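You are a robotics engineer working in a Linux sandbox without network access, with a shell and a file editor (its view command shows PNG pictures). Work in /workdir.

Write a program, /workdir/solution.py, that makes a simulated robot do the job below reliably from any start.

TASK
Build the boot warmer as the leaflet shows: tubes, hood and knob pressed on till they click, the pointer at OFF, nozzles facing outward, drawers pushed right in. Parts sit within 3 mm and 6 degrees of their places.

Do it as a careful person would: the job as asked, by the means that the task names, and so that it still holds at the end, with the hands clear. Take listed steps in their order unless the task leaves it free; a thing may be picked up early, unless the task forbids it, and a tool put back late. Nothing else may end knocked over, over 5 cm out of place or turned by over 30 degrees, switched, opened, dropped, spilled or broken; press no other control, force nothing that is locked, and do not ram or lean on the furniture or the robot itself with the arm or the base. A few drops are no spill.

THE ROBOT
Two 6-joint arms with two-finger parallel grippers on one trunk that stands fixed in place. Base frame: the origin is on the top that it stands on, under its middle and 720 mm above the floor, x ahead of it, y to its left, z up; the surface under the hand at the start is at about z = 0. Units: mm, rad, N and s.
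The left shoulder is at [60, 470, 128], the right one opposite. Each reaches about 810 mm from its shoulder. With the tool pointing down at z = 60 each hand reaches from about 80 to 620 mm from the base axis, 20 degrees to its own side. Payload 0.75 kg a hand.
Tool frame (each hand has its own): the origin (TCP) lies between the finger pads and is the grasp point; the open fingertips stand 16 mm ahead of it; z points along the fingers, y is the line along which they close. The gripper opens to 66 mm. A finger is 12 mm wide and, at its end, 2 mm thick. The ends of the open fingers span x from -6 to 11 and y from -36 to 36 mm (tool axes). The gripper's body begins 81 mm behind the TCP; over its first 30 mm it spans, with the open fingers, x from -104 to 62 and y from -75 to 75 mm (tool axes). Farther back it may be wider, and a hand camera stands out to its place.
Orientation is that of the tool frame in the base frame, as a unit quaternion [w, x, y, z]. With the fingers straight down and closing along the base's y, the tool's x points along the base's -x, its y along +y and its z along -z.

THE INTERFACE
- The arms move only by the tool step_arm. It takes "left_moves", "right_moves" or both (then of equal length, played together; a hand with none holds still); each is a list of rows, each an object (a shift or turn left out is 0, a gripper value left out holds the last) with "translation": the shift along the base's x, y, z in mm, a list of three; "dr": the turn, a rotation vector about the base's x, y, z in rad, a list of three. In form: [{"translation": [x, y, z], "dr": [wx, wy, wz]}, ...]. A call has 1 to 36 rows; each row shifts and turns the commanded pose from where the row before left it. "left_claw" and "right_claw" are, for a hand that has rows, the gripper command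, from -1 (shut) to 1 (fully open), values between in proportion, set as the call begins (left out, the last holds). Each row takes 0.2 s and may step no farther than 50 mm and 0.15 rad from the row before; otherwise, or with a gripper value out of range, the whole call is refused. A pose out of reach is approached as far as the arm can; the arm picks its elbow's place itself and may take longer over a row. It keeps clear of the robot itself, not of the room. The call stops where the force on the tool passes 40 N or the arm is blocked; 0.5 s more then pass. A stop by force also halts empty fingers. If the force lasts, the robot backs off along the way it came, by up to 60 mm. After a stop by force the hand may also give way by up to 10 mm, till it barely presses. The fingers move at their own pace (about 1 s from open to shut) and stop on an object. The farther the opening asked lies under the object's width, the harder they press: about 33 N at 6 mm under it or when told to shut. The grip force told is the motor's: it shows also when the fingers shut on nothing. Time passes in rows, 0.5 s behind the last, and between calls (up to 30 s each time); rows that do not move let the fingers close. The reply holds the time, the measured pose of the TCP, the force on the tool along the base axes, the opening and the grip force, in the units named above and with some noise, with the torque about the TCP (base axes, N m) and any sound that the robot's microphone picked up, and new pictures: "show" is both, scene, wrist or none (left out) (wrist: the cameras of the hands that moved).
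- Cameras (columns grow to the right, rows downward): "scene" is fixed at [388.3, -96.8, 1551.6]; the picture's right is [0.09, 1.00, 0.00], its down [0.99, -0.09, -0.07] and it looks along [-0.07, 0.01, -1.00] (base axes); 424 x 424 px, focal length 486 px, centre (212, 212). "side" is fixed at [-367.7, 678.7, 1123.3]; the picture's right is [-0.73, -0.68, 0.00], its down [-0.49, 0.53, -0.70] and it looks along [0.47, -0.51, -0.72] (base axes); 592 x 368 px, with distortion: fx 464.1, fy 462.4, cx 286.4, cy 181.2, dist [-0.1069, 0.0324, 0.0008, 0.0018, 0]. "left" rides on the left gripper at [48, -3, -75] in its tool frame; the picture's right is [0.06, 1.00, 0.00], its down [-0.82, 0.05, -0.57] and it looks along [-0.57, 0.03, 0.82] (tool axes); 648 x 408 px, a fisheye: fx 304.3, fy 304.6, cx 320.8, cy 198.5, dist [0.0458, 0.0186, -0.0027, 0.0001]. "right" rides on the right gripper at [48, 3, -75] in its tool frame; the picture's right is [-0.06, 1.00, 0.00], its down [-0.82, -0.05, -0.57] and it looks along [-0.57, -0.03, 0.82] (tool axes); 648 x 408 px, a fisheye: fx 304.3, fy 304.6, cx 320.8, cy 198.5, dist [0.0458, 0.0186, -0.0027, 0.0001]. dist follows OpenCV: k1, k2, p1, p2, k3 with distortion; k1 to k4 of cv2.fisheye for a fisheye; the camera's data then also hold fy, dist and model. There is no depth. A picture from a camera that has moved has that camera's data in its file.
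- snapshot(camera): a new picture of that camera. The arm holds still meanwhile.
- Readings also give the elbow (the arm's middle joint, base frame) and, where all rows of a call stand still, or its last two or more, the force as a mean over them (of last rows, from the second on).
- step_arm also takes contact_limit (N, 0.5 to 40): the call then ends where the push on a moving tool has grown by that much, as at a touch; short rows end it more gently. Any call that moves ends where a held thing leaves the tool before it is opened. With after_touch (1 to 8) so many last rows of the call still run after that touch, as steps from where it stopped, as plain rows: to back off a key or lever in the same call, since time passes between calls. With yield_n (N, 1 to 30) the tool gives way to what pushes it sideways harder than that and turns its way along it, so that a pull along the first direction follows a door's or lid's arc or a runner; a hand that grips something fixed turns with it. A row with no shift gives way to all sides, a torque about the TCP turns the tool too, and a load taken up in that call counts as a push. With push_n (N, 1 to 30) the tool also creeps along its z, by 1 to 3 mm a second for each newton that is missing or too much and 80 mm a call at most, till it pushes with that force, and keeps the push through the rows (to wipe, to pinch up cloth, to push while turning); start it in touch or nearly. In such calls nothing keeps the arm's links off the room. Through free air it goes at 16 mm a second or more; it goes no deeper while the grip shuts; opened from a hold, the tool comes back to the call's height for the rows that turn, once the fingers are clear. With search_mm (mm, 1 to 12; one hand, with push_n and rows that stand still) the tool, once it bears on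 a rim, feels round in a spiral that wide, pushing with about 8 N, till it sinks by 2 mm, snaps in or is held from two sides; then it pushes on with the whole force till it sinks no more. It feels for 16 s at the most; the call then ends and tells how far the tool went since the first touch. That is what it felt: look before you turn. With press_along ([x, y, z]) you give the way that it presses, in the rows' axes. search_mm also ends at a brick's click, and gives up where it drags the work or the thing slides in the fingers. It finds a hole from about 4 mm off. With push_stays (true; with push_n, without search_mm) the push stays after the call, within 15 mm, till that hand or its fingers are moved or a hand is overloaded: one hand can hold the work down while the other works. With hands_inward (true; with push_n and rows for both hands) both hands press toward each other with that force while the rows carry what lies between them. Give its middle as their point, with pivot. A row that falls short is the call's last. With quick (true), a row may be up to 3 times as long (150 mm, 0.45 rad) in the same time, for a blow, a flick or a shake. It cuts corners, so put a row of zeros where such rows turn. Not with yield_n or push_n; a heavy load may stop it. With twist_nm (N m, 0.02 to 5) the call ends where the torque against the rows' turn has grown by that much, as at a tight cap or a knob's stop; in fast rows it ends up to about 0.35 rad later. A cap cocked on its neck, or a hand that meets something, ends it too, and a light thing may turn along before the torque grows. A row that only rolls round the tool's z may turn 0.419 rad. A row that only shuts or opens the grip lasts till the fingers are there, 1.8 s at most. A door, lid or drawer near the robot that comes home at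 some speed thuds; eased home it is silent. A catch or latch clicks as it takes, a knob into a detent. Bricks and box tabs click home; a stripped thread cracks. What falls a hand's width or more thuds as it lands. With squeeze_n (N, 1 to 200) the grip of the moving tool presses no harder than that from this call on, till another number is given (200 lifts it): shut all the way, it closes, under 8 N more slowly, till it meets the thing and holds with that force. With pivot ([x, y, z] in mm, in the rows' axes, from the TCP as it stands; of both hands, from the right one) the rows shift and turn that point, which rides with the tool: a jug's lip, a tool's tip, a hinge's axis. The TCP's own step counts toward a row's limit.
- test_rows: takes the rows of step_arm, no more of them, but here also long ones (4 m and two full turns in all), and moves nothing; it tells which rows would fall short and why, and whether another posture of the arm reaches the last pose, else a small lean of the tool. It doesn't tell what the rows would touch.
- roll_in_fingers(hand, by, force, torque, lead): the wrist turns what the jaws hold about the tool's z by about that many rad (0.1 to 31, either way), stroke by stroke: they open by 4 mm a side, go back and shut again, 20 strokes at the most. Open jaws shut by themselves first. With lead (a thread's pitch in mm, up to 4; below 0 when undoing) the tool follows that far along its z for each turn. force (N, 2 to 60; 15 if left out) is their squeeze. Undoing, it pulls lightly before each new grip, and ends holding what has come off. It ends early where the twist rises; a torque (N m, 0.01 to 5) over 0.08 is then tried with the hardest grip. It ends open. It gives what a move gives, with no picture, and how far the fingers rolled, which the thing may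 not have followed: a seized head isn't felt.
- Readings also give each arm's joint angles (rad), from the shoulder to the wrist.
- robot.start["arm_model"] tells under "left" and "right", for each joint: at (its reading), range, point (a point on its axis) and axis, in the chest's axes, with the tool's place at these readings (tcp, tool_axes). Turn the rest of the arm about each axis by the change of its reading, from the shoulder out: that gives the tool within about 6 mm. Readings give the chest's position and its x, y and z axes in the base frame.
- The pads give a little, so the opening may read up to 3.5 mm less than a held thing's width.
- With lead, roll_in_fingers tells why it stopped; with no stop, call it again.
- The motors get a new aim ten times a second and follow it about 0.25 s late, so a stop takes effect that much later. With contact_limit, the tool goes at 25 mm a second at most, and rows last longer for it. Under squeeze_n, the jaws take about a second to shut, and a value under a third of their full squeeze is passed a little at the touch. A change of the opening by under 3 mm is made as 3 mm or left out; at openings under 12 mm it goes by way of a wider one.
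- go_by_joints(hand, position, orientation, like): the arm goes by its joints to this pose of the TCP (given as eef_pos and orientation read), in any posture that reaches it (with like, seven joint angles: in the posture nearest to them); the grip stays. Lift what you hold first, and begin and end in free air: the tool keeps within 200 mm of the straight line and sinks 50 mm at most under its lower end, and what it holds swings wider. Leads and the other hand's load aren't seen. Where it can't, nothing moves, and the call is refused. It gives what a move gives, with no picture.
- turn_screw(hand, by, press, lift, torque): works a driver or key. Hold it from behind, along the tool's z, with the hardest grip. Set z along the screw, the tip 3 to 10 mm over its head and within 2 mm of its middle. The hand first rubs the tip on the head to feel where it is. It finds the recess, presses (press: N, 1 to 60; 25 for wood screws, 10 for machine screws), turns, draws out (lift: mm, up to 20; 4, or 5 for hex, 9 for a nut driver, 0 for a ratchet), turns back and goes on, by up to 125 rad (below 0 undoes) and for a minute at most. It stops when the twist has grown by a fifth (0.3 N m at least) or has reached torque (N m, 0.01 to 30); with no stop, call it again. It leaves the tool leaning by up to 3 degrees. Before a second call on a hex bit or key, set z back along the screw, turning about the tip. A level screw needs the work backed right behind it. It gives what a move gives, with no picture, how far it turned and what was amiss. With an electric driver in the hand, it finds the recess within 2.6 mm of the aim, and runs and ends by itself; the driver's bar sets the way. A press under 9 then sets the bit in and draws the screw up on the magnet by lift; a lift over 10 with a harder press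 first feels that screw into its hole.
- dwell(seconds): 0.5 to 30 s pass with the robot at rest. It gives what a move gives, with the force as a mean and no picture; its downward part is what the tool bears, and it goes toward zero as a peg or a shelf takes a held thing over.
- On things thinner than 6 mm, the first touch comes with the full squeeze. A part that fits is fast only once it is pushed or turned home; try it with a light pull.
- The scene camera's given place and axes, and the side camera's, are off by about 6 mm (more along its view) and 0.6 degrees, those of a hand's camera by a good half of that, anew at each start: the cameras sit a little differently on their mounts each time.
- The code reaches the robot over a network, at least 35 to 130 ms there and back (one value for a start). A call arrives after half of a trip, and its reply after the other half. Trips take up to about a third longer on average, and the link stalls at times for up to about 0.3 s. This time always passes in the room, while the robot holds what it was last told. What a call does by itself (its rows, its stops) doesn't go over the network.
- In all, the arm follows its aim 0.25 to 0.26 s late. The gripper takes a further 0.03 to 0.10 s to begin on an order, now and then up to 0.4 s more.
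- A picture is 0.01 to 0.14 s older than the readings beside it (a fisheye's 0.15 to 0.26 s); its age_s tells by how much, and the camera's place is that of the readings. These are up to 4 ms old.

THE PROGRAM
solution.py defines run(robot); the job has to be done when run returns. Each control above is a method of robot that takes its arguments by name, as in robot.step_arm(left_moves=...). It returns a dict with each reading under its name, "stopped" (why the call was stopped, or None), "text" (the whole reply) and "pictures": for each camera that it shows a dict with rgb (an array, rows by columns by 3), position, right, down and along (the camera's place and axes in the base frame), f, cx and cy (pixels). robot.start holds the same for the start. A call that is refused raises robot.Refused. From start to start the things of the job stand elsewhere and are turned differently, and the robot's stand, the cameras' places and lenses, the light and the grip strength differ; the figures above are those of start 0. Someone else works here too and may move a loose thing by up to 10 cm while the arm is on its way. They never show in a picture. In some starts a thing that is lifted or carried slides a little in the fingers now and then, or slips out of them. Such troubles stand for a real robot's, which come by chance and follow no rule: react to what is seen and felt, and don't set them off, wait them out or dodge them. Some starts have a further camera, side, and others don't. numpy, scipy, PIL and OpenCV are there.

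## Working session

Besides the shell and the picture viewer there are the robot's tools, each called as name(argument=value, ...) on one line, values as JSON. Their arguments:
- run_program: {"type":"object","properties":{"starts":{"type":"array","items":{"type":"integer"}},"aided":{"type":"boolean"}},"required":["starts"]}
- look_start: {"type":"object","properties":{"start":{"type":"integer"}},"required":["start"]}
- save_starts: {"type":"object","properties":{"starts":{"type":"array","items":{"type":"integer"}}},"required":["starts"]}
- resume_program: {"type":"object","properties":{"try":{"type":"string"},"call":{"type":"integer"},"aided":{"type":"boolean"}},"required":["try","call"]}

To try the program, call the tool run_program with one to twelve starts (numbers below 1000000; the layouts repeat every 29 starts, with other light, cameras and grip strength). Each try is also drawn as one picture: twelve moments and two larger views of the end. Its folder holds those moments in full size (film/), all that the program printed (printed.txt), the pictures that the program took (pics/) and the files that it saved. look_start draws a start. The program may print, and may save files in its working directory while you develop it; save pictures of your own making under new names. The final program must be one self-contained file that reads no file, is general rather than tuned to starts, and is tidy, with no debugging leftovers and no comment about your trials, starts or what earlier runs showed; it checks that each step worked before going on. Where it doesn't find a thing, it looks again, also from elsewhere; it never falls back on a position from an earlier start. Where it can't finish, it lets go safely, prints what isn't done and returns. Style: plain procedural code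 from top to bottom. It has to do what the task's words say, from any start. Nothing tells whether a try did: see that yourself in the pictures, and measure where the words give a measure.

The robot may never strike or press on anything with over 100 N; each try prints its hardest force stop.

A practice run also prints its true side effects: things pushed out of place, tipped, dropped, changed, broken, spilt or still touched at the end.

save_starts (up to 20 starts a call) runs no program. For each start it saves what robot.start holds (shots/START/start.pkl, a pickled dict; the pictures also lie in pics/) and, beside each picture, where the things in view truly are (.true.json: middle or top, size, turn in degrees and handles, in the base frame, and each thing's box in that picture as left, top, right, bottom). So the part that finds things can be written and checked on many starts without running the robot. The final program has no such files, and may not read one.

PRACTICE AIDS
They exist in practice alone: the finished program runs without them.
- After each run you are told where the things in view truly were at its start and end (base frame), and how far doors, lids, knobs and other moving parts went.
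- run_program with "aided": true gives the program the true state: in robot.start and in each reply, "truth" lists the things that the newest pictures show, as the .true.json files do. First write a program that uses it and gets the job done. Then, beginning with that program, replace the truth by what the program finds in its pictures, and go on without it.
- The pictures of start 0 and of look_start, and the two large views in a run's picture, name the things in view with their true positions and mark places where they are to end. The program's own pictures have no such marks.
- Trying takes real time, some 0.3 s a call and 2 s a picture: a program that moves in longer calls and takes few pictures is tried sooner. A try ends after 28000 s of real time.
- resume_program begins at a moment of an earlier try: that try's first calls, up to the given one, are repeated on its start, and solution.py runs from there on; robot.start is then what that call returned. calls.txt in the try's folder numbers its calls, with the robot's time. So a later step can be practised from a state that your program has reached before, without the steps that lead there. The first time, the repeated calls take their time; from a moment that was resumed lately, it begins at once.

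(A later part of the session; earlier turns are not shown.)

run_program(starts=[144,145,146,147,148,149,150,151,152,153,154,155])

```text
start 144: the program ran to its end; ended at 1721 s after 828 calls; force stops 0; side effects: none; picture: runs/034_start144/film.png
truly, at the start (base frame, mm): orange nozzle middle [439.0, 190.0, 49.0], turned 0.0 degrees; orange nozzle middle [444.0, -200.0, 24.0], turned 106.0 degrees; orange nozzle middle [476.0, 240.0, 22.0], turned 67.0 degrees; orange nozzle middle [500.0, -290.0, 20.0], turned 134.0 degrees; white filter cartridge middle [292.0, 434.0, 10.0], turned -141.0 degrees; blue drip drawer middle [254.0, 187.0, 22.0], turned -41.0 degrees; white filter cartridge middle [158.0, -315.0, 10.0], turned -72.0 degrees; blue drip drawer middle [329.0, -236.0, 22.0], turned -161.0 degrees; long air tube middle [450.0, 360.0, 89.0], turned -90.0 degrees; long air tube middle [450.0, -410.0, 89.0], turned -90.0 degrees; short air tube middle [356.0, 302.0, 27.0], turned 5.0 degrees; short air tube middle [386.0, -529.0, 18.0], turned 88.0 degrees; grey filter hood middle [231.0, 411.0, 22.0], turned -179.0 degrees; red timer knob middle [254.0, -336.0, 18.0], turned 134.0 degrees; boot warmer base middle [345.0, -25.0, 49.0], turned -90.0 degrees; beige work board middle [345.0, -25.0, 14.0], turned -90.0 degrees
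truly, at the end (base frame, mm): orange nozzle middle [302.0, 85.0, 181.0], turned 89.0 degrees; orange nozzle middle [388.0, -136.0, 241.0], turned -90.0 degrees; orange nozzle middle [388.0, 86.0, 241.0], turned 88.0 degrees; orange nozzle middle [302.0, -136.0, 181.0], turned -90.0 degrees; white filter cartridge middle [386.0, -25.0, 81.0], turned 89.0 degrees; blue drip drawer middle [346.0, 84.0, 29.0], turned 90.0 degrees; white filter cartridge middle [348.0, -25.0, 81.0], turned 90.0 degrees; blue drip drawer middle [346.0, -134.0, 29.0], turned -90.0 degrees; long air tube middle [388.0, 70.0, 141.0], turned -36.0 degrees; long air tube middle [388.0, -120.0, 141.0], turned -63.0 degrees; short air tube middle [302.0, 70.0, 111.0], turned 73.0 degrees; short air tube middle [302.0, -120.0, 111.0], turned 40.0 degrees; grey filter hood middle [367.0, -25.0, 95.0], turned -90.0 degrees; red timer knob middle [299.0, -25.0, 88.0], turned -90.0 degrees; leaflet middle [619.0, 360.0, 133.0], turned -90.0 degrees; leaflet middle [619.0, -410.0, 133.0], turned -90.0 degrees
hood: it has slipped too far in the fingers; trying again
nozzle: stopped in row 4 (left hand): the held thing left the tool; the commanded pose is now the measured one; trying again
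nozzle: it has slipped too far in the fingers; trying again
nozzle: the fingers do not get round it; trying again

start 145: the program ran to its end; ended at 1326 s after 660 calls; force stops 0; side effects: none; picture: runs/034_start145/film.png
truly, at the start (base frame, mm): orange nozzle middle [419.0, 223.0, 24.0], turned -59.0 degrees; orange nozzle middle [471.0, -266.0, 24.0], turned -174.0 degrees; orange nozzle middle [439.0, 270.0, 49.0], turned -1.0 degrees; orange nozzle middle [438.0, -321.0, 49.0], turned -2.0 degrees; white filter cartridge middle [471.0, 113.0, 31.0], turned 75.0 degrees; blue drip drawer middle [249.0, 171.0, 22.0], turned 80.0 degrees; white filter cartridge middle [304.0, -471.0, 10.0], turned 7.0 degrees; blue drip drawer middle [328.0, -256.0, 22.0], turned 124.0 degrees; long air tube middle [483.0, 346.0, 25.0], turned 154.0 degrees; long air tube middle [450.0, -410.0, 89.0], turned -90.0 degrees; short air tube middle [308.0, 369.0, 27.0], turned 135.0 degrees; short air tube middle [404.0, -488.0, 18.0], turned -75.0 degrees; grey filter hood middle [204.0, 294.0, 25.0], turned -108.0 degrees; red timer knob middle [358.0, -363.0, 18.0], turned -97.0 degrees; leaflet middle [619.0, 360.0, 133.0], turned -90.0 degrees; boot warmer base middle [345.0, -25.0, 49.0], turned -90.0 degrees
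truly, at the end (base frame, mm): orange nozzle middle [388.0, 86.0, 241.0], turned 91.0 degrees; orange nozzle middle [389.0, -136.0, 241.0], turned -89.0 degrees; orange nozzle middle [303.0, 86.0, 181.0], turned 90.0 degrees; orange nozzle middle [302.0, -136.0, 181.0], turned -90.0 degrees; white filter cartridge middle [348.0, -25.0, 81.0], turned 90.0 degrees; blue drip drawer middle [346.0, 84.0, 29.0], turned 90.0 degrees; white filter cartridge middle [386.0, -25.0, 81.0], turned 90.0 degrees; blue drip drawer middle [346.0, -134.0, 29.0], turned -90.0 degrees; long air tube middle [388.0, 70.0, 141.0], turned 73.0 degrees; long air tube middle [388.0, -120.0, 141.0], turned -15.0 degrees; short air tube middle [302.0, 70.0, 111.0], turned -163.0 degrees; short air tube middle [302.0, -120.0, 111.0], turned 171.0 degrees; grey filter hood middle [367.0, -25.0, 95.0], turned 90.0 degrees; red timer knob middle [299.0, -25.0, 88.0], turned -90.0 degrees; leaflet middle [617.0, -401.0, 133.0], turned -91.0 degrees; leaflet middle [619.0, 360.0, 133.0], turned -90.0 degrees
knob: it is not where it was; trying again

start 146: the program ran to its end; ended at 1522 s after 748 calls; force stops 0; side effects: none; picture: runs/034_start146/film.png
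truly, at the start (base frame, mm): orange nozzle middle [439.0, 240.0, 49.0], turned 0.0 degrees; orange nozzle middle [298.0, -226.0, 30.0], turned 129.0 degrees; orange nozzle middle [453.0, 302.0, 24.0], turned 155.0 degrees; orange nozzle middle [439.0, -270.0, 49.0], turned 0.0 degrees; white filter cartridge middle [458.0, 147.0, 31.0], turned 102.0 degrees; blue drip drawer middle [174.0, 268.0, 19.0], turned 177.0 degrees; white filter cartridge middle [364.0, -281.0, 31.0], turned 36.0 degrees; blue drip drawer middle [184.0, -142.0, 20.0], turned -126.0 degrees; long air tube middle [450.0, 410.0, 89.0], turned -90.0 degrees; long air tube middle [419.0, -380.0, 25.0], turned -141.0 degrees; short air tube middle [385.0, 459.0, 22.0], turned 63.0 degrees; short air tube middle [319.0, -354.0, 27.0], turned -53.0 degrees; grey filter hood middle [219.0, 377.0, 25.0], turned 134.0 degrees; red timer knob middle [218.0, -304.0, 18.0], turned -52.0 degrees; boot warmer base middle [345.0, 25.0, 49.0], turned -90.0 degrees; beige work board middle [345.0, 25.0, 14.0], turned -90.0 degrees
truly, at the end (base frame, mm): orange nozzle middle [301.0, 135.0, 181.0], turned 90.0 degrees; orange nozzle middle [387.0, 136.0, 241.0], turned 90.0 degrees; orange nozzle middle [389.0, -87.0, 241.0], turned -89.0 degrees; orange nozzle middle [302.0, -86.0, 181.0], turned -90.0 degrees; white filter cartridge middle [347.0, 25.0, 81.0], turned 90.0 degrees; blue drip drawer middle [346.0, -85.0, 29.0], turned -90.0 degrees; white filter cartridge middle [386.0, 25.0, 81.0], turned 91.0 degrees; blue drip drawer middle [345.0, 134.0, 29.0], turned 90.0 degrees; long air tube middle [387.0, 120.0, 141.0], turned -72.0 degrees; long air tube middle [388.0, -70.0, 141.0],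 turned -168.0 degrees; short air tube middle [301.0, 119.0, 111.0], turned 164.0 degrees; short air tube middle [302.0, -71.0, 111.0], turned -175.0 degrees; grey filter hood middle [367.0, 25.0, 95.0], turned -90.0 degrees; red timer knob middle [299.0, 24.0, 88.0], turned -85.0 degrees; leaflet middle [608.0, -294.0, 133.0], turned -88.0 degrees; leaflet middle [619.0, 410.0, 133.0], turned -90.0 degrees

start 147: the program ran to its end; ended at 1478 s after 738 calls; force stops 0; side effects: none; picture: runs/034_start147/film.png
truly, at the start (base frame, mm): orange nozzle middle [509.0, 110.0, 21.0], turned -115.0 degrees; orange nozzle middle [483.0, -245.0, 22.0], turned -62.0 degrees; orange nozzle middle [439.0, 265.0, 49.0], turned -16.0 degrees; orange nozzle middle [439.0, -320.0, 49.0], turned 0.0 degrees; white filter cartridge middle [336.0, 251.0, 31.0], turned 133.0 degrees; blue drip drawer middle [222.0, 213.0, 22.0], turned 140.0 degrees; white filter cartridge middle [272.0, -438.0, 31.0], turned 101.0 degrees; blue drip drawer middle [195.0, -238.0, 21.0], turned -10.0 degrees; long air tube middle [460.0, 280.0, 26.0], turned 39.0 degrees; long air tube middle [340.0, -376.0, 27.0], turned 95.0 degrees; short air tube middle [347.0, 409.0, 23.0], turned 18.0 degrees; short air tube middle [382.0, -496.0, 18.0], turned -57.0 degrees; grey filter hood middle [225.0, 398.0, 21.0], turned 113.0 degrees; red timer knob middle [335.0, -337.0, 18.0], turned 2.0 degrees; boot warmer base middle [345.0, -25.0, 49.0], turned -90.0 degrees; beige work board middle [345.0, -25.0, 14.0], turned -90.0 degrees
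truly, at the end (base frame, mm): orange nozzle middle [388.0, 88.0, 241.0], turned 90.0 degrees; orange nozzle middle [301.0, 88.0, 181.0], turned 91.0 degrees; orange nozzle middle [389.0, -134.0, 241.0], turned -89.0 degrees; orange nozzle middle [302.0, -134.0, 181.0], turned -90.0 degrees; white filter cartridge middle [386.0, -24.0, 81.0], turned -90.0 degrees; blue drip drawer middle [345.0, 86.0, 29.0], turned 90.0 degrees; white filter cartridge middle [348.0, -24.0, 81.0], turned 90.0 degrees; blue drip drawer middle [346.0, -133.0, 29.0], turned -90.0 degrees; long air tube middle [388.0, 72.0, 141.0], turned -28.0 degrees; long air tube middle [388.0, -118.0, 141.0], turned 22.0 degrees; short air tube middle [302.0, 72.0, 111.0], turned 151.0 degrees; short air tube middle [302.0, -118.0, 111.0], turned -157.0 degrees; grey filter hood middle [367.0, -23.0, 95.0], turned -90.0 degrees; red timer knob middle [299.0, -23.0, 88.0], turned -89.0 degrees; leaflet middle [619.0, 360.0, 133.0], turned -90.0 degrees; leaflet middle [619.0, -410.0, 133.0], turned -90.0 degrees
drawer: it is not where it was; trying again

start 148: the program ran to its end; ended at 1455 s after 719 calls; force stops 0; side effects: none; picture: runs/034_start148/film.png
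truly, at the start (base frame, mm): orange nozzle middle [439.0, 190.0, 49.0], turned 0.0 degrees; orange nozzle middle [379.0, -222.0, 27.0], turned 142.0 degrees; orange nozzle middle [439.0, 270.0, 49.0], turned 0.0 degrees; orange nozzle middle [502.0, -302.0, 19.0], turned -137.0 degrees; white filter cartridge middle [368.0, 281.0, 31.0], turned -72.0 degrees; blue drip drawer middle [98.0, 182.0, 13.0], turned -34.0 degrees; white filter cartridge middle [271.0, -468.0, 22.0], turned 27.0 degrees; blue drip drawer middle [260.0, -221.0, 22.0], turned 83.0 degrees; long air tube middle [450.0, 360.0, 89.0], turned -90.0 degrees; long air tube middle [474.0, -452.0, 24.0], turned 171.0 degrees; short air tube middle [305.0, 492.0, 18.0], turned -75.0 degrees; short air tube middle [375.0, -410.0, 59.0], turned -90.0 degrees; grey filter hood middle [237.0, 310.0, 25.0], turned 98.0 degrees; red timer knob middle [166.0, -337.0, 9.0], turned -80.0 degrees; leaflet middle [619.0, -410.0, 133.0], turned -90.0 degrees; leaflet middle [619.0, 360.0, 133.0], turned -90.0 degrees
truly, at the end (base frame, mm): orange nozzle middle [388.0, 87.0, 241.0], turned 88.0 degrees; orange nozzle middle [305.0, -136.0, 181.0], turned -90.0 degrees; orange nozzle middle [303.0, 86.0, 181.0], turned 91.0 degrees; orange nozzle middle [391.0, -135.0, 241.0], turned -90.0 degrees; white filter cartridge middle [388.0, -23.0, 81.0], turned -90.0 degrees; blue drip drawer middle [346.0, 85.0, 29.0], turned 91.0 degrees; white filter cartridge middle [349.0, -25.0, 81.0], turned -89.0 degrees; blue drip drawer middle [347.0, -133.0, 29.0], turned -89.0 degrees; long air tube middle [388.0, 71.0, 141.0], turned 66.0 degrees; long air tube middle [390.0, -119.0, 141.0], turned -132.0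 degrees; short air tube middle [302.0, 70.0, 111.0], turned 119.0 degrees; short air tube middle [304.0, -120.0, 111.0], turned 76.0 degrees; grey filter hood middle [368.0, -24.0, 95.0], turned 90.0 degrees; red timer knob middle [300.0, -25.0, 88.0], turned -89.0 degrees; leaflet middle [619.0, 360.0, 133.0], turned -90.0 degrees; leaflet middle [624.0, -409.0, 133.0], turned -91.0 degrees
drawer: stopped in row 27 (right hand): the held thing left the tool; the commanded pose is now the measured one; trying again
long tube: stopped in row 4 (right hand): the held thing left the tool; the commanded pose is now the measured one; trying again
nozzle: it has slipped too far in the fingers; trying again

start 149: the program ran to its end; ended at 1256 s after 672 calls; force stops 0; side effects: none; picture: runs/034_start149/film.png
truly, at the start (base frame, mm): orange nozzle middle [405.0, 219.0, 26.0], turned 44.0 degrees; orange nozzle middle [420.0, -115.0, 30.0], turned -18.0 degrees; orange nozzle middle [438.0, 341.0, 22.0], turned 68.0 degrees; orange nozzle middle [433.0, -242.0, 21.0], turned -22.0 degrees; white filter cartridge middle [118.0, 348.0, 10.0], turned 57.0 degrees; blue drip drawer middle [111.0, 244.0, 18.0], turned 154.0 degrees; white filter cartridge middle [251.0, -447.0, 22.0], turned -157.0 degrees; blue drip drawer middle [186.0, -196.0, 22.0], turned 158.0 degrees; long air tube middle [400.0, 410.0, 89.0], turned -90.0 degrees; long air tube middle [390.0, -501.0, 17.0], turned 178.0 degrees; short air tube middle [333.0, 336.0, 27.0], turned -11.0 degrees; short air tube middle [325.0, -360.0, 59.0], turned -90.0 degrees; grey filter hood middle [238.0, 440.0, 25.0], turned 66.0 degrees; red timer knob middle [284.0,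 -292.0, 18.0], turned 22.0 degrees; boot warmer base middle [295.0, 25.0, 49.0], turned -90.0 degrees; beige work board middle [295.0, 25.0, 14.0], turned -90.0 degrees
truly, at the end (base frame, mm): orange nozzle middle [253.0, -86.0, 181.0], turned -90.0 degrees; orange nozzle middle [338.0, 135.0, 241.0], turned 90.0 degrees; orange nozzle middle [339.0, -86.0, 241.0], turned -88.0 degrees; orange nozzle middle [252.0, 135.0, 181.0], turned 90.0 degrees; white filter cartridge middle [336.0, 24.0, 81.0], turned -90.0 degrees; blue drip drawer middle [296.0, 134.0, 29.0], turned 90.0 degrees; white filter cartridge middle [298.0, 25.0, 81.0], turned 90.0 degrees; blue drip drawer middle [296.0, -84.0, 29.0], turned -90.0 degrees; long air tube middle [338.0, 120.0, 141.0], turned -80.0 degrees; long air tube middle [338.0, -70.0, 141.0], turned -24.0 degrees; short air tube middle [252.0, 120.0, 111.0], turned 61.0 degrees; short air tube middle [252.0, -70.0, 111.0], turned -26.0 degrees; grey filter hood middle [317.0, 25.0, 95.0], turned -90.0 degrees; red timer knob middle [249.0, 25.0, 88.0], turned -90.0 degrees; leaflet middle [570.0, -352.0, 133.0], turned -90.0 degrees; leaflet middle [569.0, 410.0, 133.0], turned -90.0 degrees

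start 150: the program ran to its end; ended at 1419 s after 692 calls; force stops 0; side effects: none; picture: runs/034_start150/film.png
truly, at the start (base frame, mm): orange nozzle middle [439.0, 190.0, 49.0], turned 0.0 degrees; orange nozzle middle [358.0, -216.0, 24.0], turned -87.0 degrees; orange nozzle middle [439.0, 270.0, 49.0], turned 0.0 degrees; orange nozzle middle [439.0, -320.0, 49.0], turned 0.0 degrees; white filter cartridge middle [486.0, 117.0, 31.0], turned -58.0 degrees; blue drip drawer middle [257.0, 203.0, 22.0], turned 0.0 degrees; white filter cartridge middle [134.0, -352.0, 22.0], turned 83.0 degrees; blue drip drawer middle [216.0, -249.0, 22.0], turned -143.0 degrees; long air tube middle [450.0, 360.0, 89.0], turned -90.0 degrees; long air tube middle [501.0, -469.0, 17.0], turned -7.0 degrees; short air tube middle [331.0, 292.0, 27.0], turned 14.0 degrees; short air tube middle [357.0, -502.0, 18.0], turned 33.0 degrees; grey filter hood middle [212.0, 359.0, 25.0], turned 160.0 degrees; red timer knob middle [306.0, -380.0, 18.0], turned -173.0 degrees; boot warmer base middle [345.0, -25.0, 49.0], turned -90.0 degrees; beige work board middle [345.0, -25.0, 14.0], turned -90.0 degrees
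truly, at the end (base frame, mm): orange nozzle middle [301.0, 86.0, 181.0], turned 93.0 degrees; orange nozzle middle [388.0, -136.0, 241.0], turned -92.0 degrees; orange nozzle middle [388.0, 86.0, 241.0], turned 93.0 degrees; orange nozzle middle [303.0, -135.0, 181.0], turned -90.0 degrees; white filter cartridge middle [349.0, -25.0, 81.0], turned -90.0 degrees; blue drip drawer middle [345.0, 84.0, 29.0], turned 90.0 degrees; white filter cartridge middle [387.0, -25.0, 81.0], turned -90.0 degrees; blue drip drawer middle [345.0, -134.0, 29.0], turned -90.0 degrees; long air tube middle [388.0, 70.0, 141.0], turned -90.0 degrees; long air tube middle [388.0, -120.0, 141.0], turned 57.0 degrees; short air tube middle [302.0, 70.0, 111.0], turned 165.0 degrees; short air tube middle [302.0, -120.0, 111.0], turned -176.0 degrees; grey filter hood middle [367.0, -25.0, 95.0], turned 90.0 degrees; red timer knob middle [299.0, -25.0, 88.0], turned -89.0 degrees; leaflet middle [619.0, 360.0, 133.0], turned -90.0 degrees; leaflet middle [619.0, -410.0, 133.0], turned -90.0 degrees
drawer: stopped in row 28 (right hand): the held thing left the tool; the commanded pose is now the measured one; trying again

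start 151: the program ran to its end; ended at 1529 s after 708 calls; force stops 0; side effects: none; picture: runs/034_start151/film.png
truly, at the start (base frame, mm): orange nozzle middle [503.0, 185.0, 20.0], turned 151.0 degrees; orange nozzle middle [378.0, -170.0, 24.0], turned 112.0 degrees; orange nozzle middle [499.0, 317.0, 20.0], turned 138.0 degrees; orange nozzle middle [464.0, -291.0, 24.0], turned -65.0 degrees; white filter cartridge middle [409.0, 407.0, 31.0], turned -97.0 degrees; blue drip drawer middle [226.0, 248.0, 22.0], turned -81.0 degrees; white filter cartridge middle [353.0, -309.0, 31.0], turned -4.0 degrees; blue drip drawer middle [224.0, -175.0, 22.0], turned 103.0 degrees; long air tube middle [479.0, 455.0, 24.0], turned 33.0 degrees; long air tube middle [454.0, -402.0, 24.0], turned -100.0 degrees; short air tube middle [308.0, 396.0, 27.0], turned 25.0 degrees; short air tube middle [339.0, -379.0, 26.0], turned -144.0 degrees; grey filter hood middle [228.0, 387.0, 25.0], turned 95.0 degrees; red timer knob middle [132.0, -210.0, 9.0], turned -132.0 degrees; boot warmer base middle [345.0, 25.0, 49.0], turned -90.0 degrees; beige work board middle [345.0, 25.0, 14.0], turned -90.0 degrees
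truly, at the end (base frame, mm): orange nozzle middle [302.0, -86.0, 181.0], turned -90.0 degrees; orange nozzle middle [301.0, 136.0, 181.0], turned 90.0 degrees; orange nozzle middle [389.0, -87.0, 241.0], turned -89.0 degrees; orange nozzle middle [387.0, 135.0, 241.0], turned 91.0 degrees; white filter cartridge middle [349.0, 25.0, 81.0], turned -90.0 degrees; blue drip drawer middle [345.0, 134.0, 29.0], turned 90.0 degrees; white filter cartridge middle [386.0, 25.0, 81.0], turned -89.0 degrees; blue drip drawer middle [346.0, -84.0, 29.0], turned -90.0 degrees; long air tube middle [388.0, 120.0, 141.0], turned 1.0 degrees; long air tube middle [388.0, -70.0, 141.0], turned -101.0 degrees; short air tube middle [302.0, 120.0, 111.0], turned 90.0 degrees; short air tube middle [302.0, -70.0, 111.0], turned -146.0 degrees; grey filter hood middle [367.0, 25.0, 95.0], turned -90.0 degrees; red timer knob middle [299.0, 25.0, 88.0], turned -89.0 degrees; leaflet middle [619.0, -360.0, 133.0], turned -90.0 degrees; leaflet middle [621.0, 410.0, 133.0], turned -89.0 degrees
nozzle: the fingers do not get round it; trying again
nozzle: no free way; trying again

start 152: the program ran to its end; ended at 1515 s after 708 calls; force stops 0; side effects: none; picture: runs/034_start152/film.png
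truly, at the start (base frame, mm): orange nozzle middle [439.0, 189.0, 49.0], turned 0.0 degrees; orange nozzle middle [432.0, -184.0, 24.0], turned -114.0 degrees; orange nozzle middle [435.0, 233.0, 24.0], turned 39.0 degrees; orange nozzle middle [439.0, -320.0, 49.0], turned 0.0 degrees; white filter cartridge middle [312.0, 255.0, 31.0], turned -60.0 degrees; blue drip drawer middle [123.0, 66.0, 13.0], turned 60.0 degrees; white filter cartridge middle [325.0, -290.0, 31.0], turned 104.0 degrees; blue drip drawer middle [188.0, -183.0, 20.0], turned 158.0 degrees; long air tube middle [400.0, 311.0, 27.0], turned 48.0 degrees; long air tube middle [346.0, -402.0, 51.0], turned -101.0 degrees; short air tube middle [323.0, 361.0, 27.0], turned -37.0 degrees; short air tube middle [320.0, -440.0, 25.0], turned -167.0 degrees; grey filter hood middle [233.0, 374.0, 25.0], turned 41.0 degrees; red timer knob middle [282.0, -387.0, 18.0], turned -43.0 degrees; boot warmer base middle [345.0, -25.0, 49.0], turned -90.0 degrees; beige work board middle [345.0, -25.0, 14.0], turned -90.0 degrees
truly, at the end (base frame, mm): orange nozzle middle [303.0, 85.0, 181.0], turned 90.0 degrees; orange nozzle middle [389.0, -137.0, 241.0], turned -89.0 degrees; orange nozzle middle [389.0, 84.0, 241.0], turned 90.0 degrees; orange nozzle middle [303.0, -136.0, 181.0], turned -89.0 degrees; white filter cartridge middle [386.0, -26.0, 81.0], turned -90.0 degrees; blue drip drawer middle [346.0, 84.0, 29.0], turned 89.0 degrees; white filter cartridge middle [348.0, -26.0, 81.0], turned -90.0 degrees; blue drip drawer middle [346.0, -135.0, 29.0], turned -90.0 degrees; long air tube middle [389.0, 69.0, 141.0], turned 47.0 degrees; long air tube middle [388.0, -121.0, 141.0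], turned -156.0 degrees; short air tube middle [303.0, 69.0, 111.0], turned 99.0 degrees; short air tube middle [302.0, -121.0, 111.0], turned 76.0 degrees; grey filter hood middle [368.0, -26.0, 95.0], turned -90.0 degrees; red timer knob middle [300.0, -26.0, 88.0], turned -90.0 degrees; leaflet middle [619.0, -410.0, 133.0], turned -90.0 degrees; leaflet middle [619.0, 360.0, 133.0], turned -90.0 degrees
nozzle: stopped in row 9 (right hand): the held thing left the tool; the commanded pose is now the measured one; trying again

start 153: the program ran to its end; ended at 1423 s after 733 calls; force stops 0; side effects: none; picture: runs/034_start153/film.png
truly, at the start (base frame, mm): orange nozzle middle [446.0, 127.0, 27.0], turned 125.0 degrees; orange nozzle middle [432.0, -274.0, 24.0], turned 117.0 degrees; orange nozzle middle [439.0, 270.0, 49.0], turned 0.0 degrees; orange nozzle middle [439.0, -320.0, 49.0], turned 0.0 degrees; white filter cartridge middle [254.0, 430.0, 10.0], turned -30.0 degrees; blue drip drawer middle [175.0, 152.0, 19.0], turned -160.0 degrees; white filter cartridge middle [244.0, -394.0, 31.0], turned 67.0 degrees; blue drip drawer middle [224.0, -228.0, 22.0], turned -155.0 degrees; long air tube middle [456.0, 501.0, 17.0], turned 2.0 degrees; long air tube middle [488.0, -441.0, 25.0], turned -29.0 degrees; short air tube middle [404.0, 385.0, 26.0], turned 154.0 degrees; short air tube middle [386.0, -500.0, 18.0], turned -98.0 degrees; grey filter hood middle [211.0, 317.0, 25.0], turned 114.0 degrees; red timer knob middle [308.0, -385.0, 18.0], turned -145.0 degrees; leaflet middle [619.0, 360.0, 133.0], turned -90.0 degrees; leaflet middle [619.0, -410.0, 133.0], turned -90.0 degrees
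truly, at the end (base frame, mm): orange nozzle middle [388.0, 86.0, 241.0], turned 90.0 degrees; orange nozzle middle [388.0, -135.0, 241.0], turned -90.0 degrees; orange nozzle middle [302.0, 87.0, 181.0], turned 90.0 degrees; orange nozzle middle [302.0, -135.0, 181.0], turned -90.0 degrees; white filter cartridge middle [386.0, -24.0, 81.0], turned -90.0 degrees; blue drip drawer middle [346.0, 84.0, 29.0], turned 90.0 degrees; white filter cartridge middle [348.0, -25.0, 81.0], turned -90.0 degrees; blue drip drawer middle [346.0, -134.0, 29.0], turned -90.0 degrees; long air tube middle [388.0, 70.0, 141.0], turned 79.0 degrees; long air tube middle [388.0, -120.0, 141.0], turned -134.0 degrees; short air tube middle [302.0, 70.0, 111.0], turned 78.0 degrees; short air tube middle [302.0, -120.0, 111.0], turned -51.0 degrees; grey filter hood middle [367.0, -25.0, 95.0], turned 90.0 degrees; red timer knob middle [299.0, -25.0, 88.0], turned -90.0 degrees; leaflet middle [619.0, -410.0, 133.0], turned -90.0 degrees; leaflet middle [622.0, 360.0, 133.0], turned -90.0 degrees
nozzle: stopped in row 1 (left hand): the held thing left the tool; the commanded pose is now the measured one; trying again
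nozzle: the fingers do not get round it; trying again

start 154: the program ran to its end; ended at 1224 s after 639 calls; force stops 0; side effects: none; picture: runs/034_start154/film.png
truly, at the start (base frame, mm): orange nozzle middle [500.0, 189.0, 20.0], turned -134.0 degrees; orange nozzle middle [463.0, -283.0, 24.0], turned 119.0 degrees; orange nozzle middle [439.0, 270.0, 49.0], turned 0.0 degrees; orange nozzle middle [439.0, -320.0, 49.0], turned 0.0 degrees; white filter cartridge middle [274.0, 279.0, 31.0], turned -55.0 degrees; blue drip drawer middle [185.0, 147.0, 20.0], turned -107.0 degrees; white filter cartridge middle [226.0, -489.0, 22.0], turned -69.0 degrees; blue drip drawer middle [213.0, -252.0, 22.0], turned 15.0 degrees; long air tube middle [450.0, 360.0, 89.0], turned -90.0 degrees; long air tube middle [475.0, -454.0, 24.0], turned 176.0 degrees; short air tube middle [312.0, 414.0, 24.0], turned 121.0 degrees; short air tube middle [392.0, -373.0, 28.0], turned -65.0 degrees; grey filter hood middle [191.0, 287.0, 23.0], turned -156.0 degrees; red timer knob middle [159.0, -359.0, 9.0], turned -56.0 degrees; boot warmer base middle [345.0, -25.0, 49.0], turned -90.0 degrees; beige work board middle [345.0, -25.0, 14.0], turned -90.0 degrees
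truly, at the end (base frame, mm): orange nozzle middle [389.0, 86.0, 241.0], turned 89.0 degrees; orange nozzle middle [388.0, -136.0, 241.0], turned -90.0 degrees; orange nozzle middle [303.0, 85.0, 181.0], turned 90.0 degrees; orange nozzle middle [303.0, -136.0, 181.0], turned -90.0 degrees; white filter cartridge middle [387.0, -25.0, 81.0], turned 89.0 degrees; blue drip drawer middle [346.0, 84.0, 29.0], turned 90.0 degrees; white filter cartridge middle [349.0, -25.0, 81.0], turned -90.0 degrees; blue drip drawer middle [345.0, -135.0, 29.0], turned -90.0 degrees; long air tube middle [388.0, 70.0, 141.0], turned -31.0 degrees; long air tube middle [388.0, -120.0, 141.0], turned -95.0 degrees; short air tube middle [302.0, 70.0, 111.0], turned 42.0 degrees; short air tube middle [302.0, -120.0, 111.0], turned 163.0 degrees; grey filter hood middle [367.0, -25.0, 95.0], turned 90.0 degrees; red timer knob middle [299.0, -25.0, 88.0], turned -90.0 degrees; leaflet middle [619.0, 360.0, 133.0], turned -90.0 degrees; leaflet middle [619.0, -410.0, 133.0], turned -90.0 degrees

start 155: the program ran to its end; ended at 1416 s after 726 calls; force stops 0; side effects: none; picture: runs/034_start155/film.png
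truly, at the start (base frame, mm): orange nozzle middle [511.0, 224.0, 21.0], turned 45.0 degrees; orange nozzle middle [450.0, -284.0, 26.0], turned 36.0 degrees; orange nozzle middle [439.0, 270.0, 49.0], turned 0.0 degrees; orange nozzle middle [419.0, -338.0, 33.0], turned 161.0 degrees; white filter cartridge middle [340.0, 240.0, 31.0], turned 64.0 degrees; blue drip drawer middle [163.0, 180.0, 18.0], turned 124.0 degrees; white filter cartridge middle [174.0, -277.0, 22.0], turned 25.0 degrees; blue drip drawer middle [305.0, -237.0, 22.0], turned -175.0 degrees; long air tube middle [357.0, 310.0, 26.0], turned -151.0 degrees; long air tube middle [408.0, -429.0, 26.0], turned -163.0 degrees; short air tube middle [290.0, 350.0, 27.0], turned -156.0 degrees; short air tube middle [332.0, -454.0, 23.0], turned -24.0 degrees; grey filter hood middle [202.0, 390.0, 22.0], turned 164.0 degrees; red timer knob middle [204.0, -391.0, 18.0], turned 142.0 degrees; boot warmer base middle [345.0, -25.0, 49.0], turned -90.0 degrees; beige work board middle [345.0, -25.0, 14.0], turned -90.0 degrees
truly, at the end (base frame, mm): orange nozzle middle [387.0, -136.0, 241.0], turned -91.0 degrees; orange nozzle middle [389.0, 87.0, 241.0], turned 88.0 degrees; orange nozzle middle [302.0, 86.0, 181.0], turned 90.0 degrees; orange nozzle middle [302.0, -135.0, 181.0], turned -90.0 degrees; blue drip drawer middle [346.0, 85.0, 29.0], turned 90.0 degrees; white filter cartridge middle [386.0, -24.0, 81.0], turned 90.0 degrees; blue drip drawer middle [345.0, -133.0, 29.0], turned -90.0 degrees; long air tube middle [388.0, -119.0, 141.0], turned -164.0 degrees; long air tube middle [388.0, 71.0, 141.0], turned -154.0 degrees; short air tube middle [302.0, 71.0, 111.0],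 turned 49.0 degrees; short air tube middle [302.0, -119.0, 111.0], turned 167.0 degrees; grey filter hood middle [367.0, -24.0, 95.0], turned 90.0 degrees; red timer knob middle [299.0, -24.0, 88.0], turned -90.0 degrees; leaflet middle [614.0, -391.0, 133.0], turned -91.0 degrees; leaflet middle [623.0, 359.0, 133.0], turned -89.0 degrees
nozzle: it is not where it was; trying again
```

View /workdir/runs/034_start146/film.png

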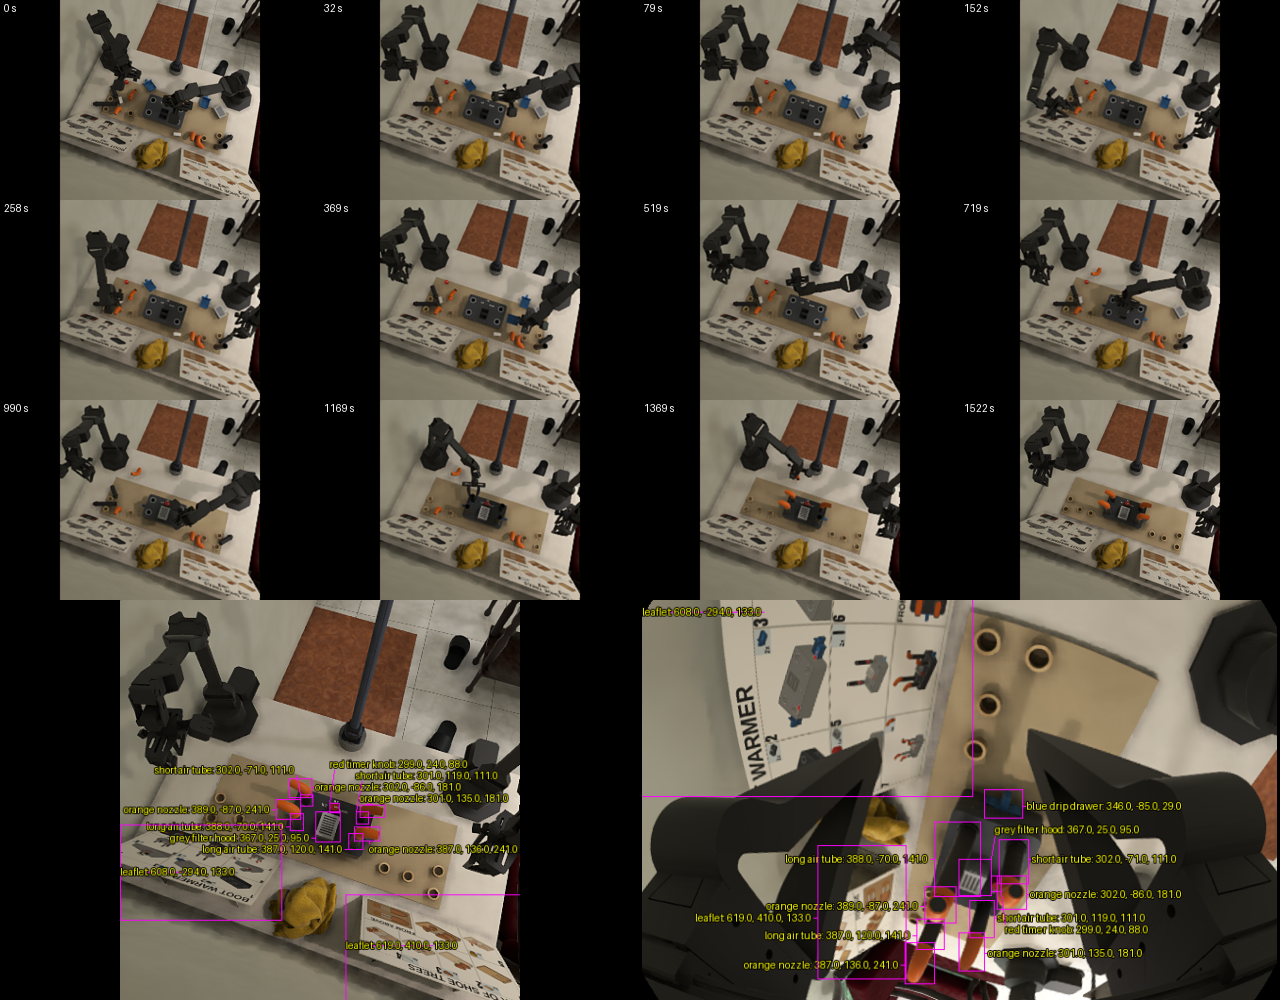

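View /workdir/runs/034_start155/film.png

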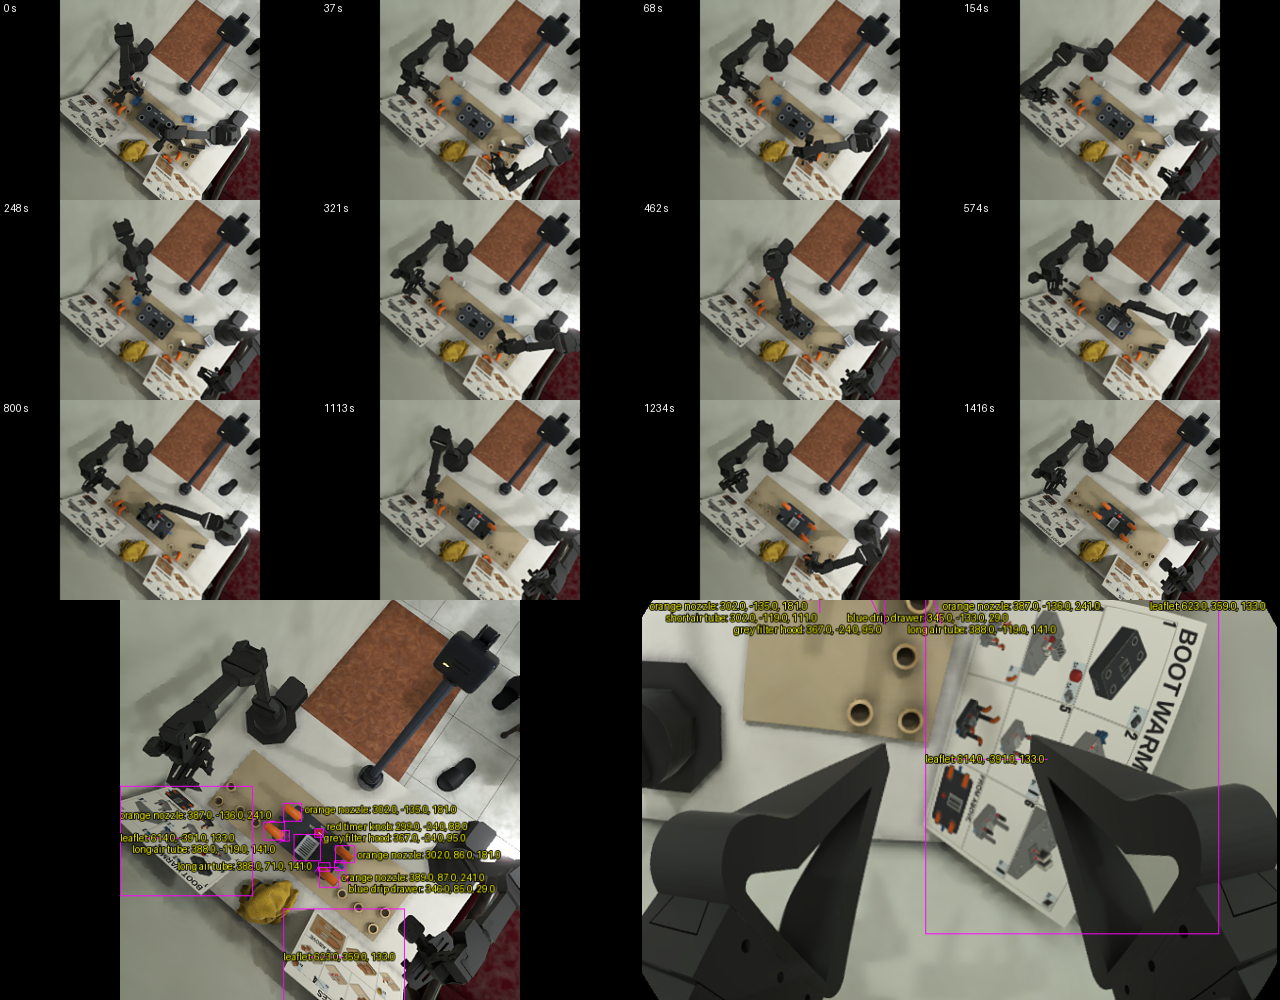

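```bash
cd /workdir; ls runs/034_start146 runs/034_start146/film; ls runs/034_start146/pics | wc -l; head -5 runs/034_start146/calls.txt | cut -c1-200; cat runs/034_start*/printed.txt | sort | uniq -c
```

```text
runs/034_start146:
calls.txt
film
film.png
pics
printed.txt
solution.py

runs/034_start146/film:
00_0s.png
01_32s.png
02_79s.png
03_152s.png
04_258s.png
05_369s.png
06_519s.png
07_719s.png
08_990s.png
09_1169s.png
10_1369s.png
11_1522s.png
392
1 3.9 s step_arm
2 7.5 s step_arm
3 7.6 s snapshot
4 12.8 s step_arm
5 17.1 s step_arm
      1 drawer: it is not where it was; trying again
      1 drawer: stopped in row 27 (right hand): the held thing left the tool; the commanded pose is now the measured one; trying again
      1 drawer: stopped in row 28 (right hand): the held thing left the tool; the commanded pose is now the measured one; trying again
      1 hood: it has slipped too far in the fingers; trying again
      1 knob: it is not where it was; trying again
      1 long tube: stopped in row 4 (right hand): the held thing left the tool; the commanded pose is now the measured one; trying again
      2 nozzle: it has slipped too far in the fingers; trying again
      1 nozzle: it is not where it was; trying again
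      1 nozzle: no free way; trying again
      1 nozzle: stopped in row 1 (left hand): the held thing left the tool; the commanded pose is now the measured one; trying again
      1 nozzle: stopped in row 4 (left hand): the held thing left the tool; the commanded pose is now the measured one; trying again
      1 nozzle: stopped in row 9 (right hand): the held thing left the tool; the commanded pose is now the measured one; trying again
      3 nozzle: the fingers do not get round it; trying again
```

```bash
cd /workdir && cmp solution.py tmp/final_v2.py && echo same && wc -l solution.py && python -c "import ast;ast.parse(open('solution.py').read());print('parses')" && grep -n -E "open\(|pickle|truth|imwrite|np\.load|np\.save" solution.py; ls -dt */ | head; ls -d */034* 2>/dev/null | head -20
```

```text
same
2171 solution.py
parses
runs/
src_v8/
tmp/
__pycache__/
src_v7/
dev/
src_v6/
shots/
src_v5/
src_v4/
runs/034_start144
runs/034_start145
runs/034_start146
runs/034_start147
runs/034_start148
runs/034_start149
runs/034_start150
runs/034_start151
runs/034_start152
runs/034_start153
runs/034_start154
runs/034_start155
```

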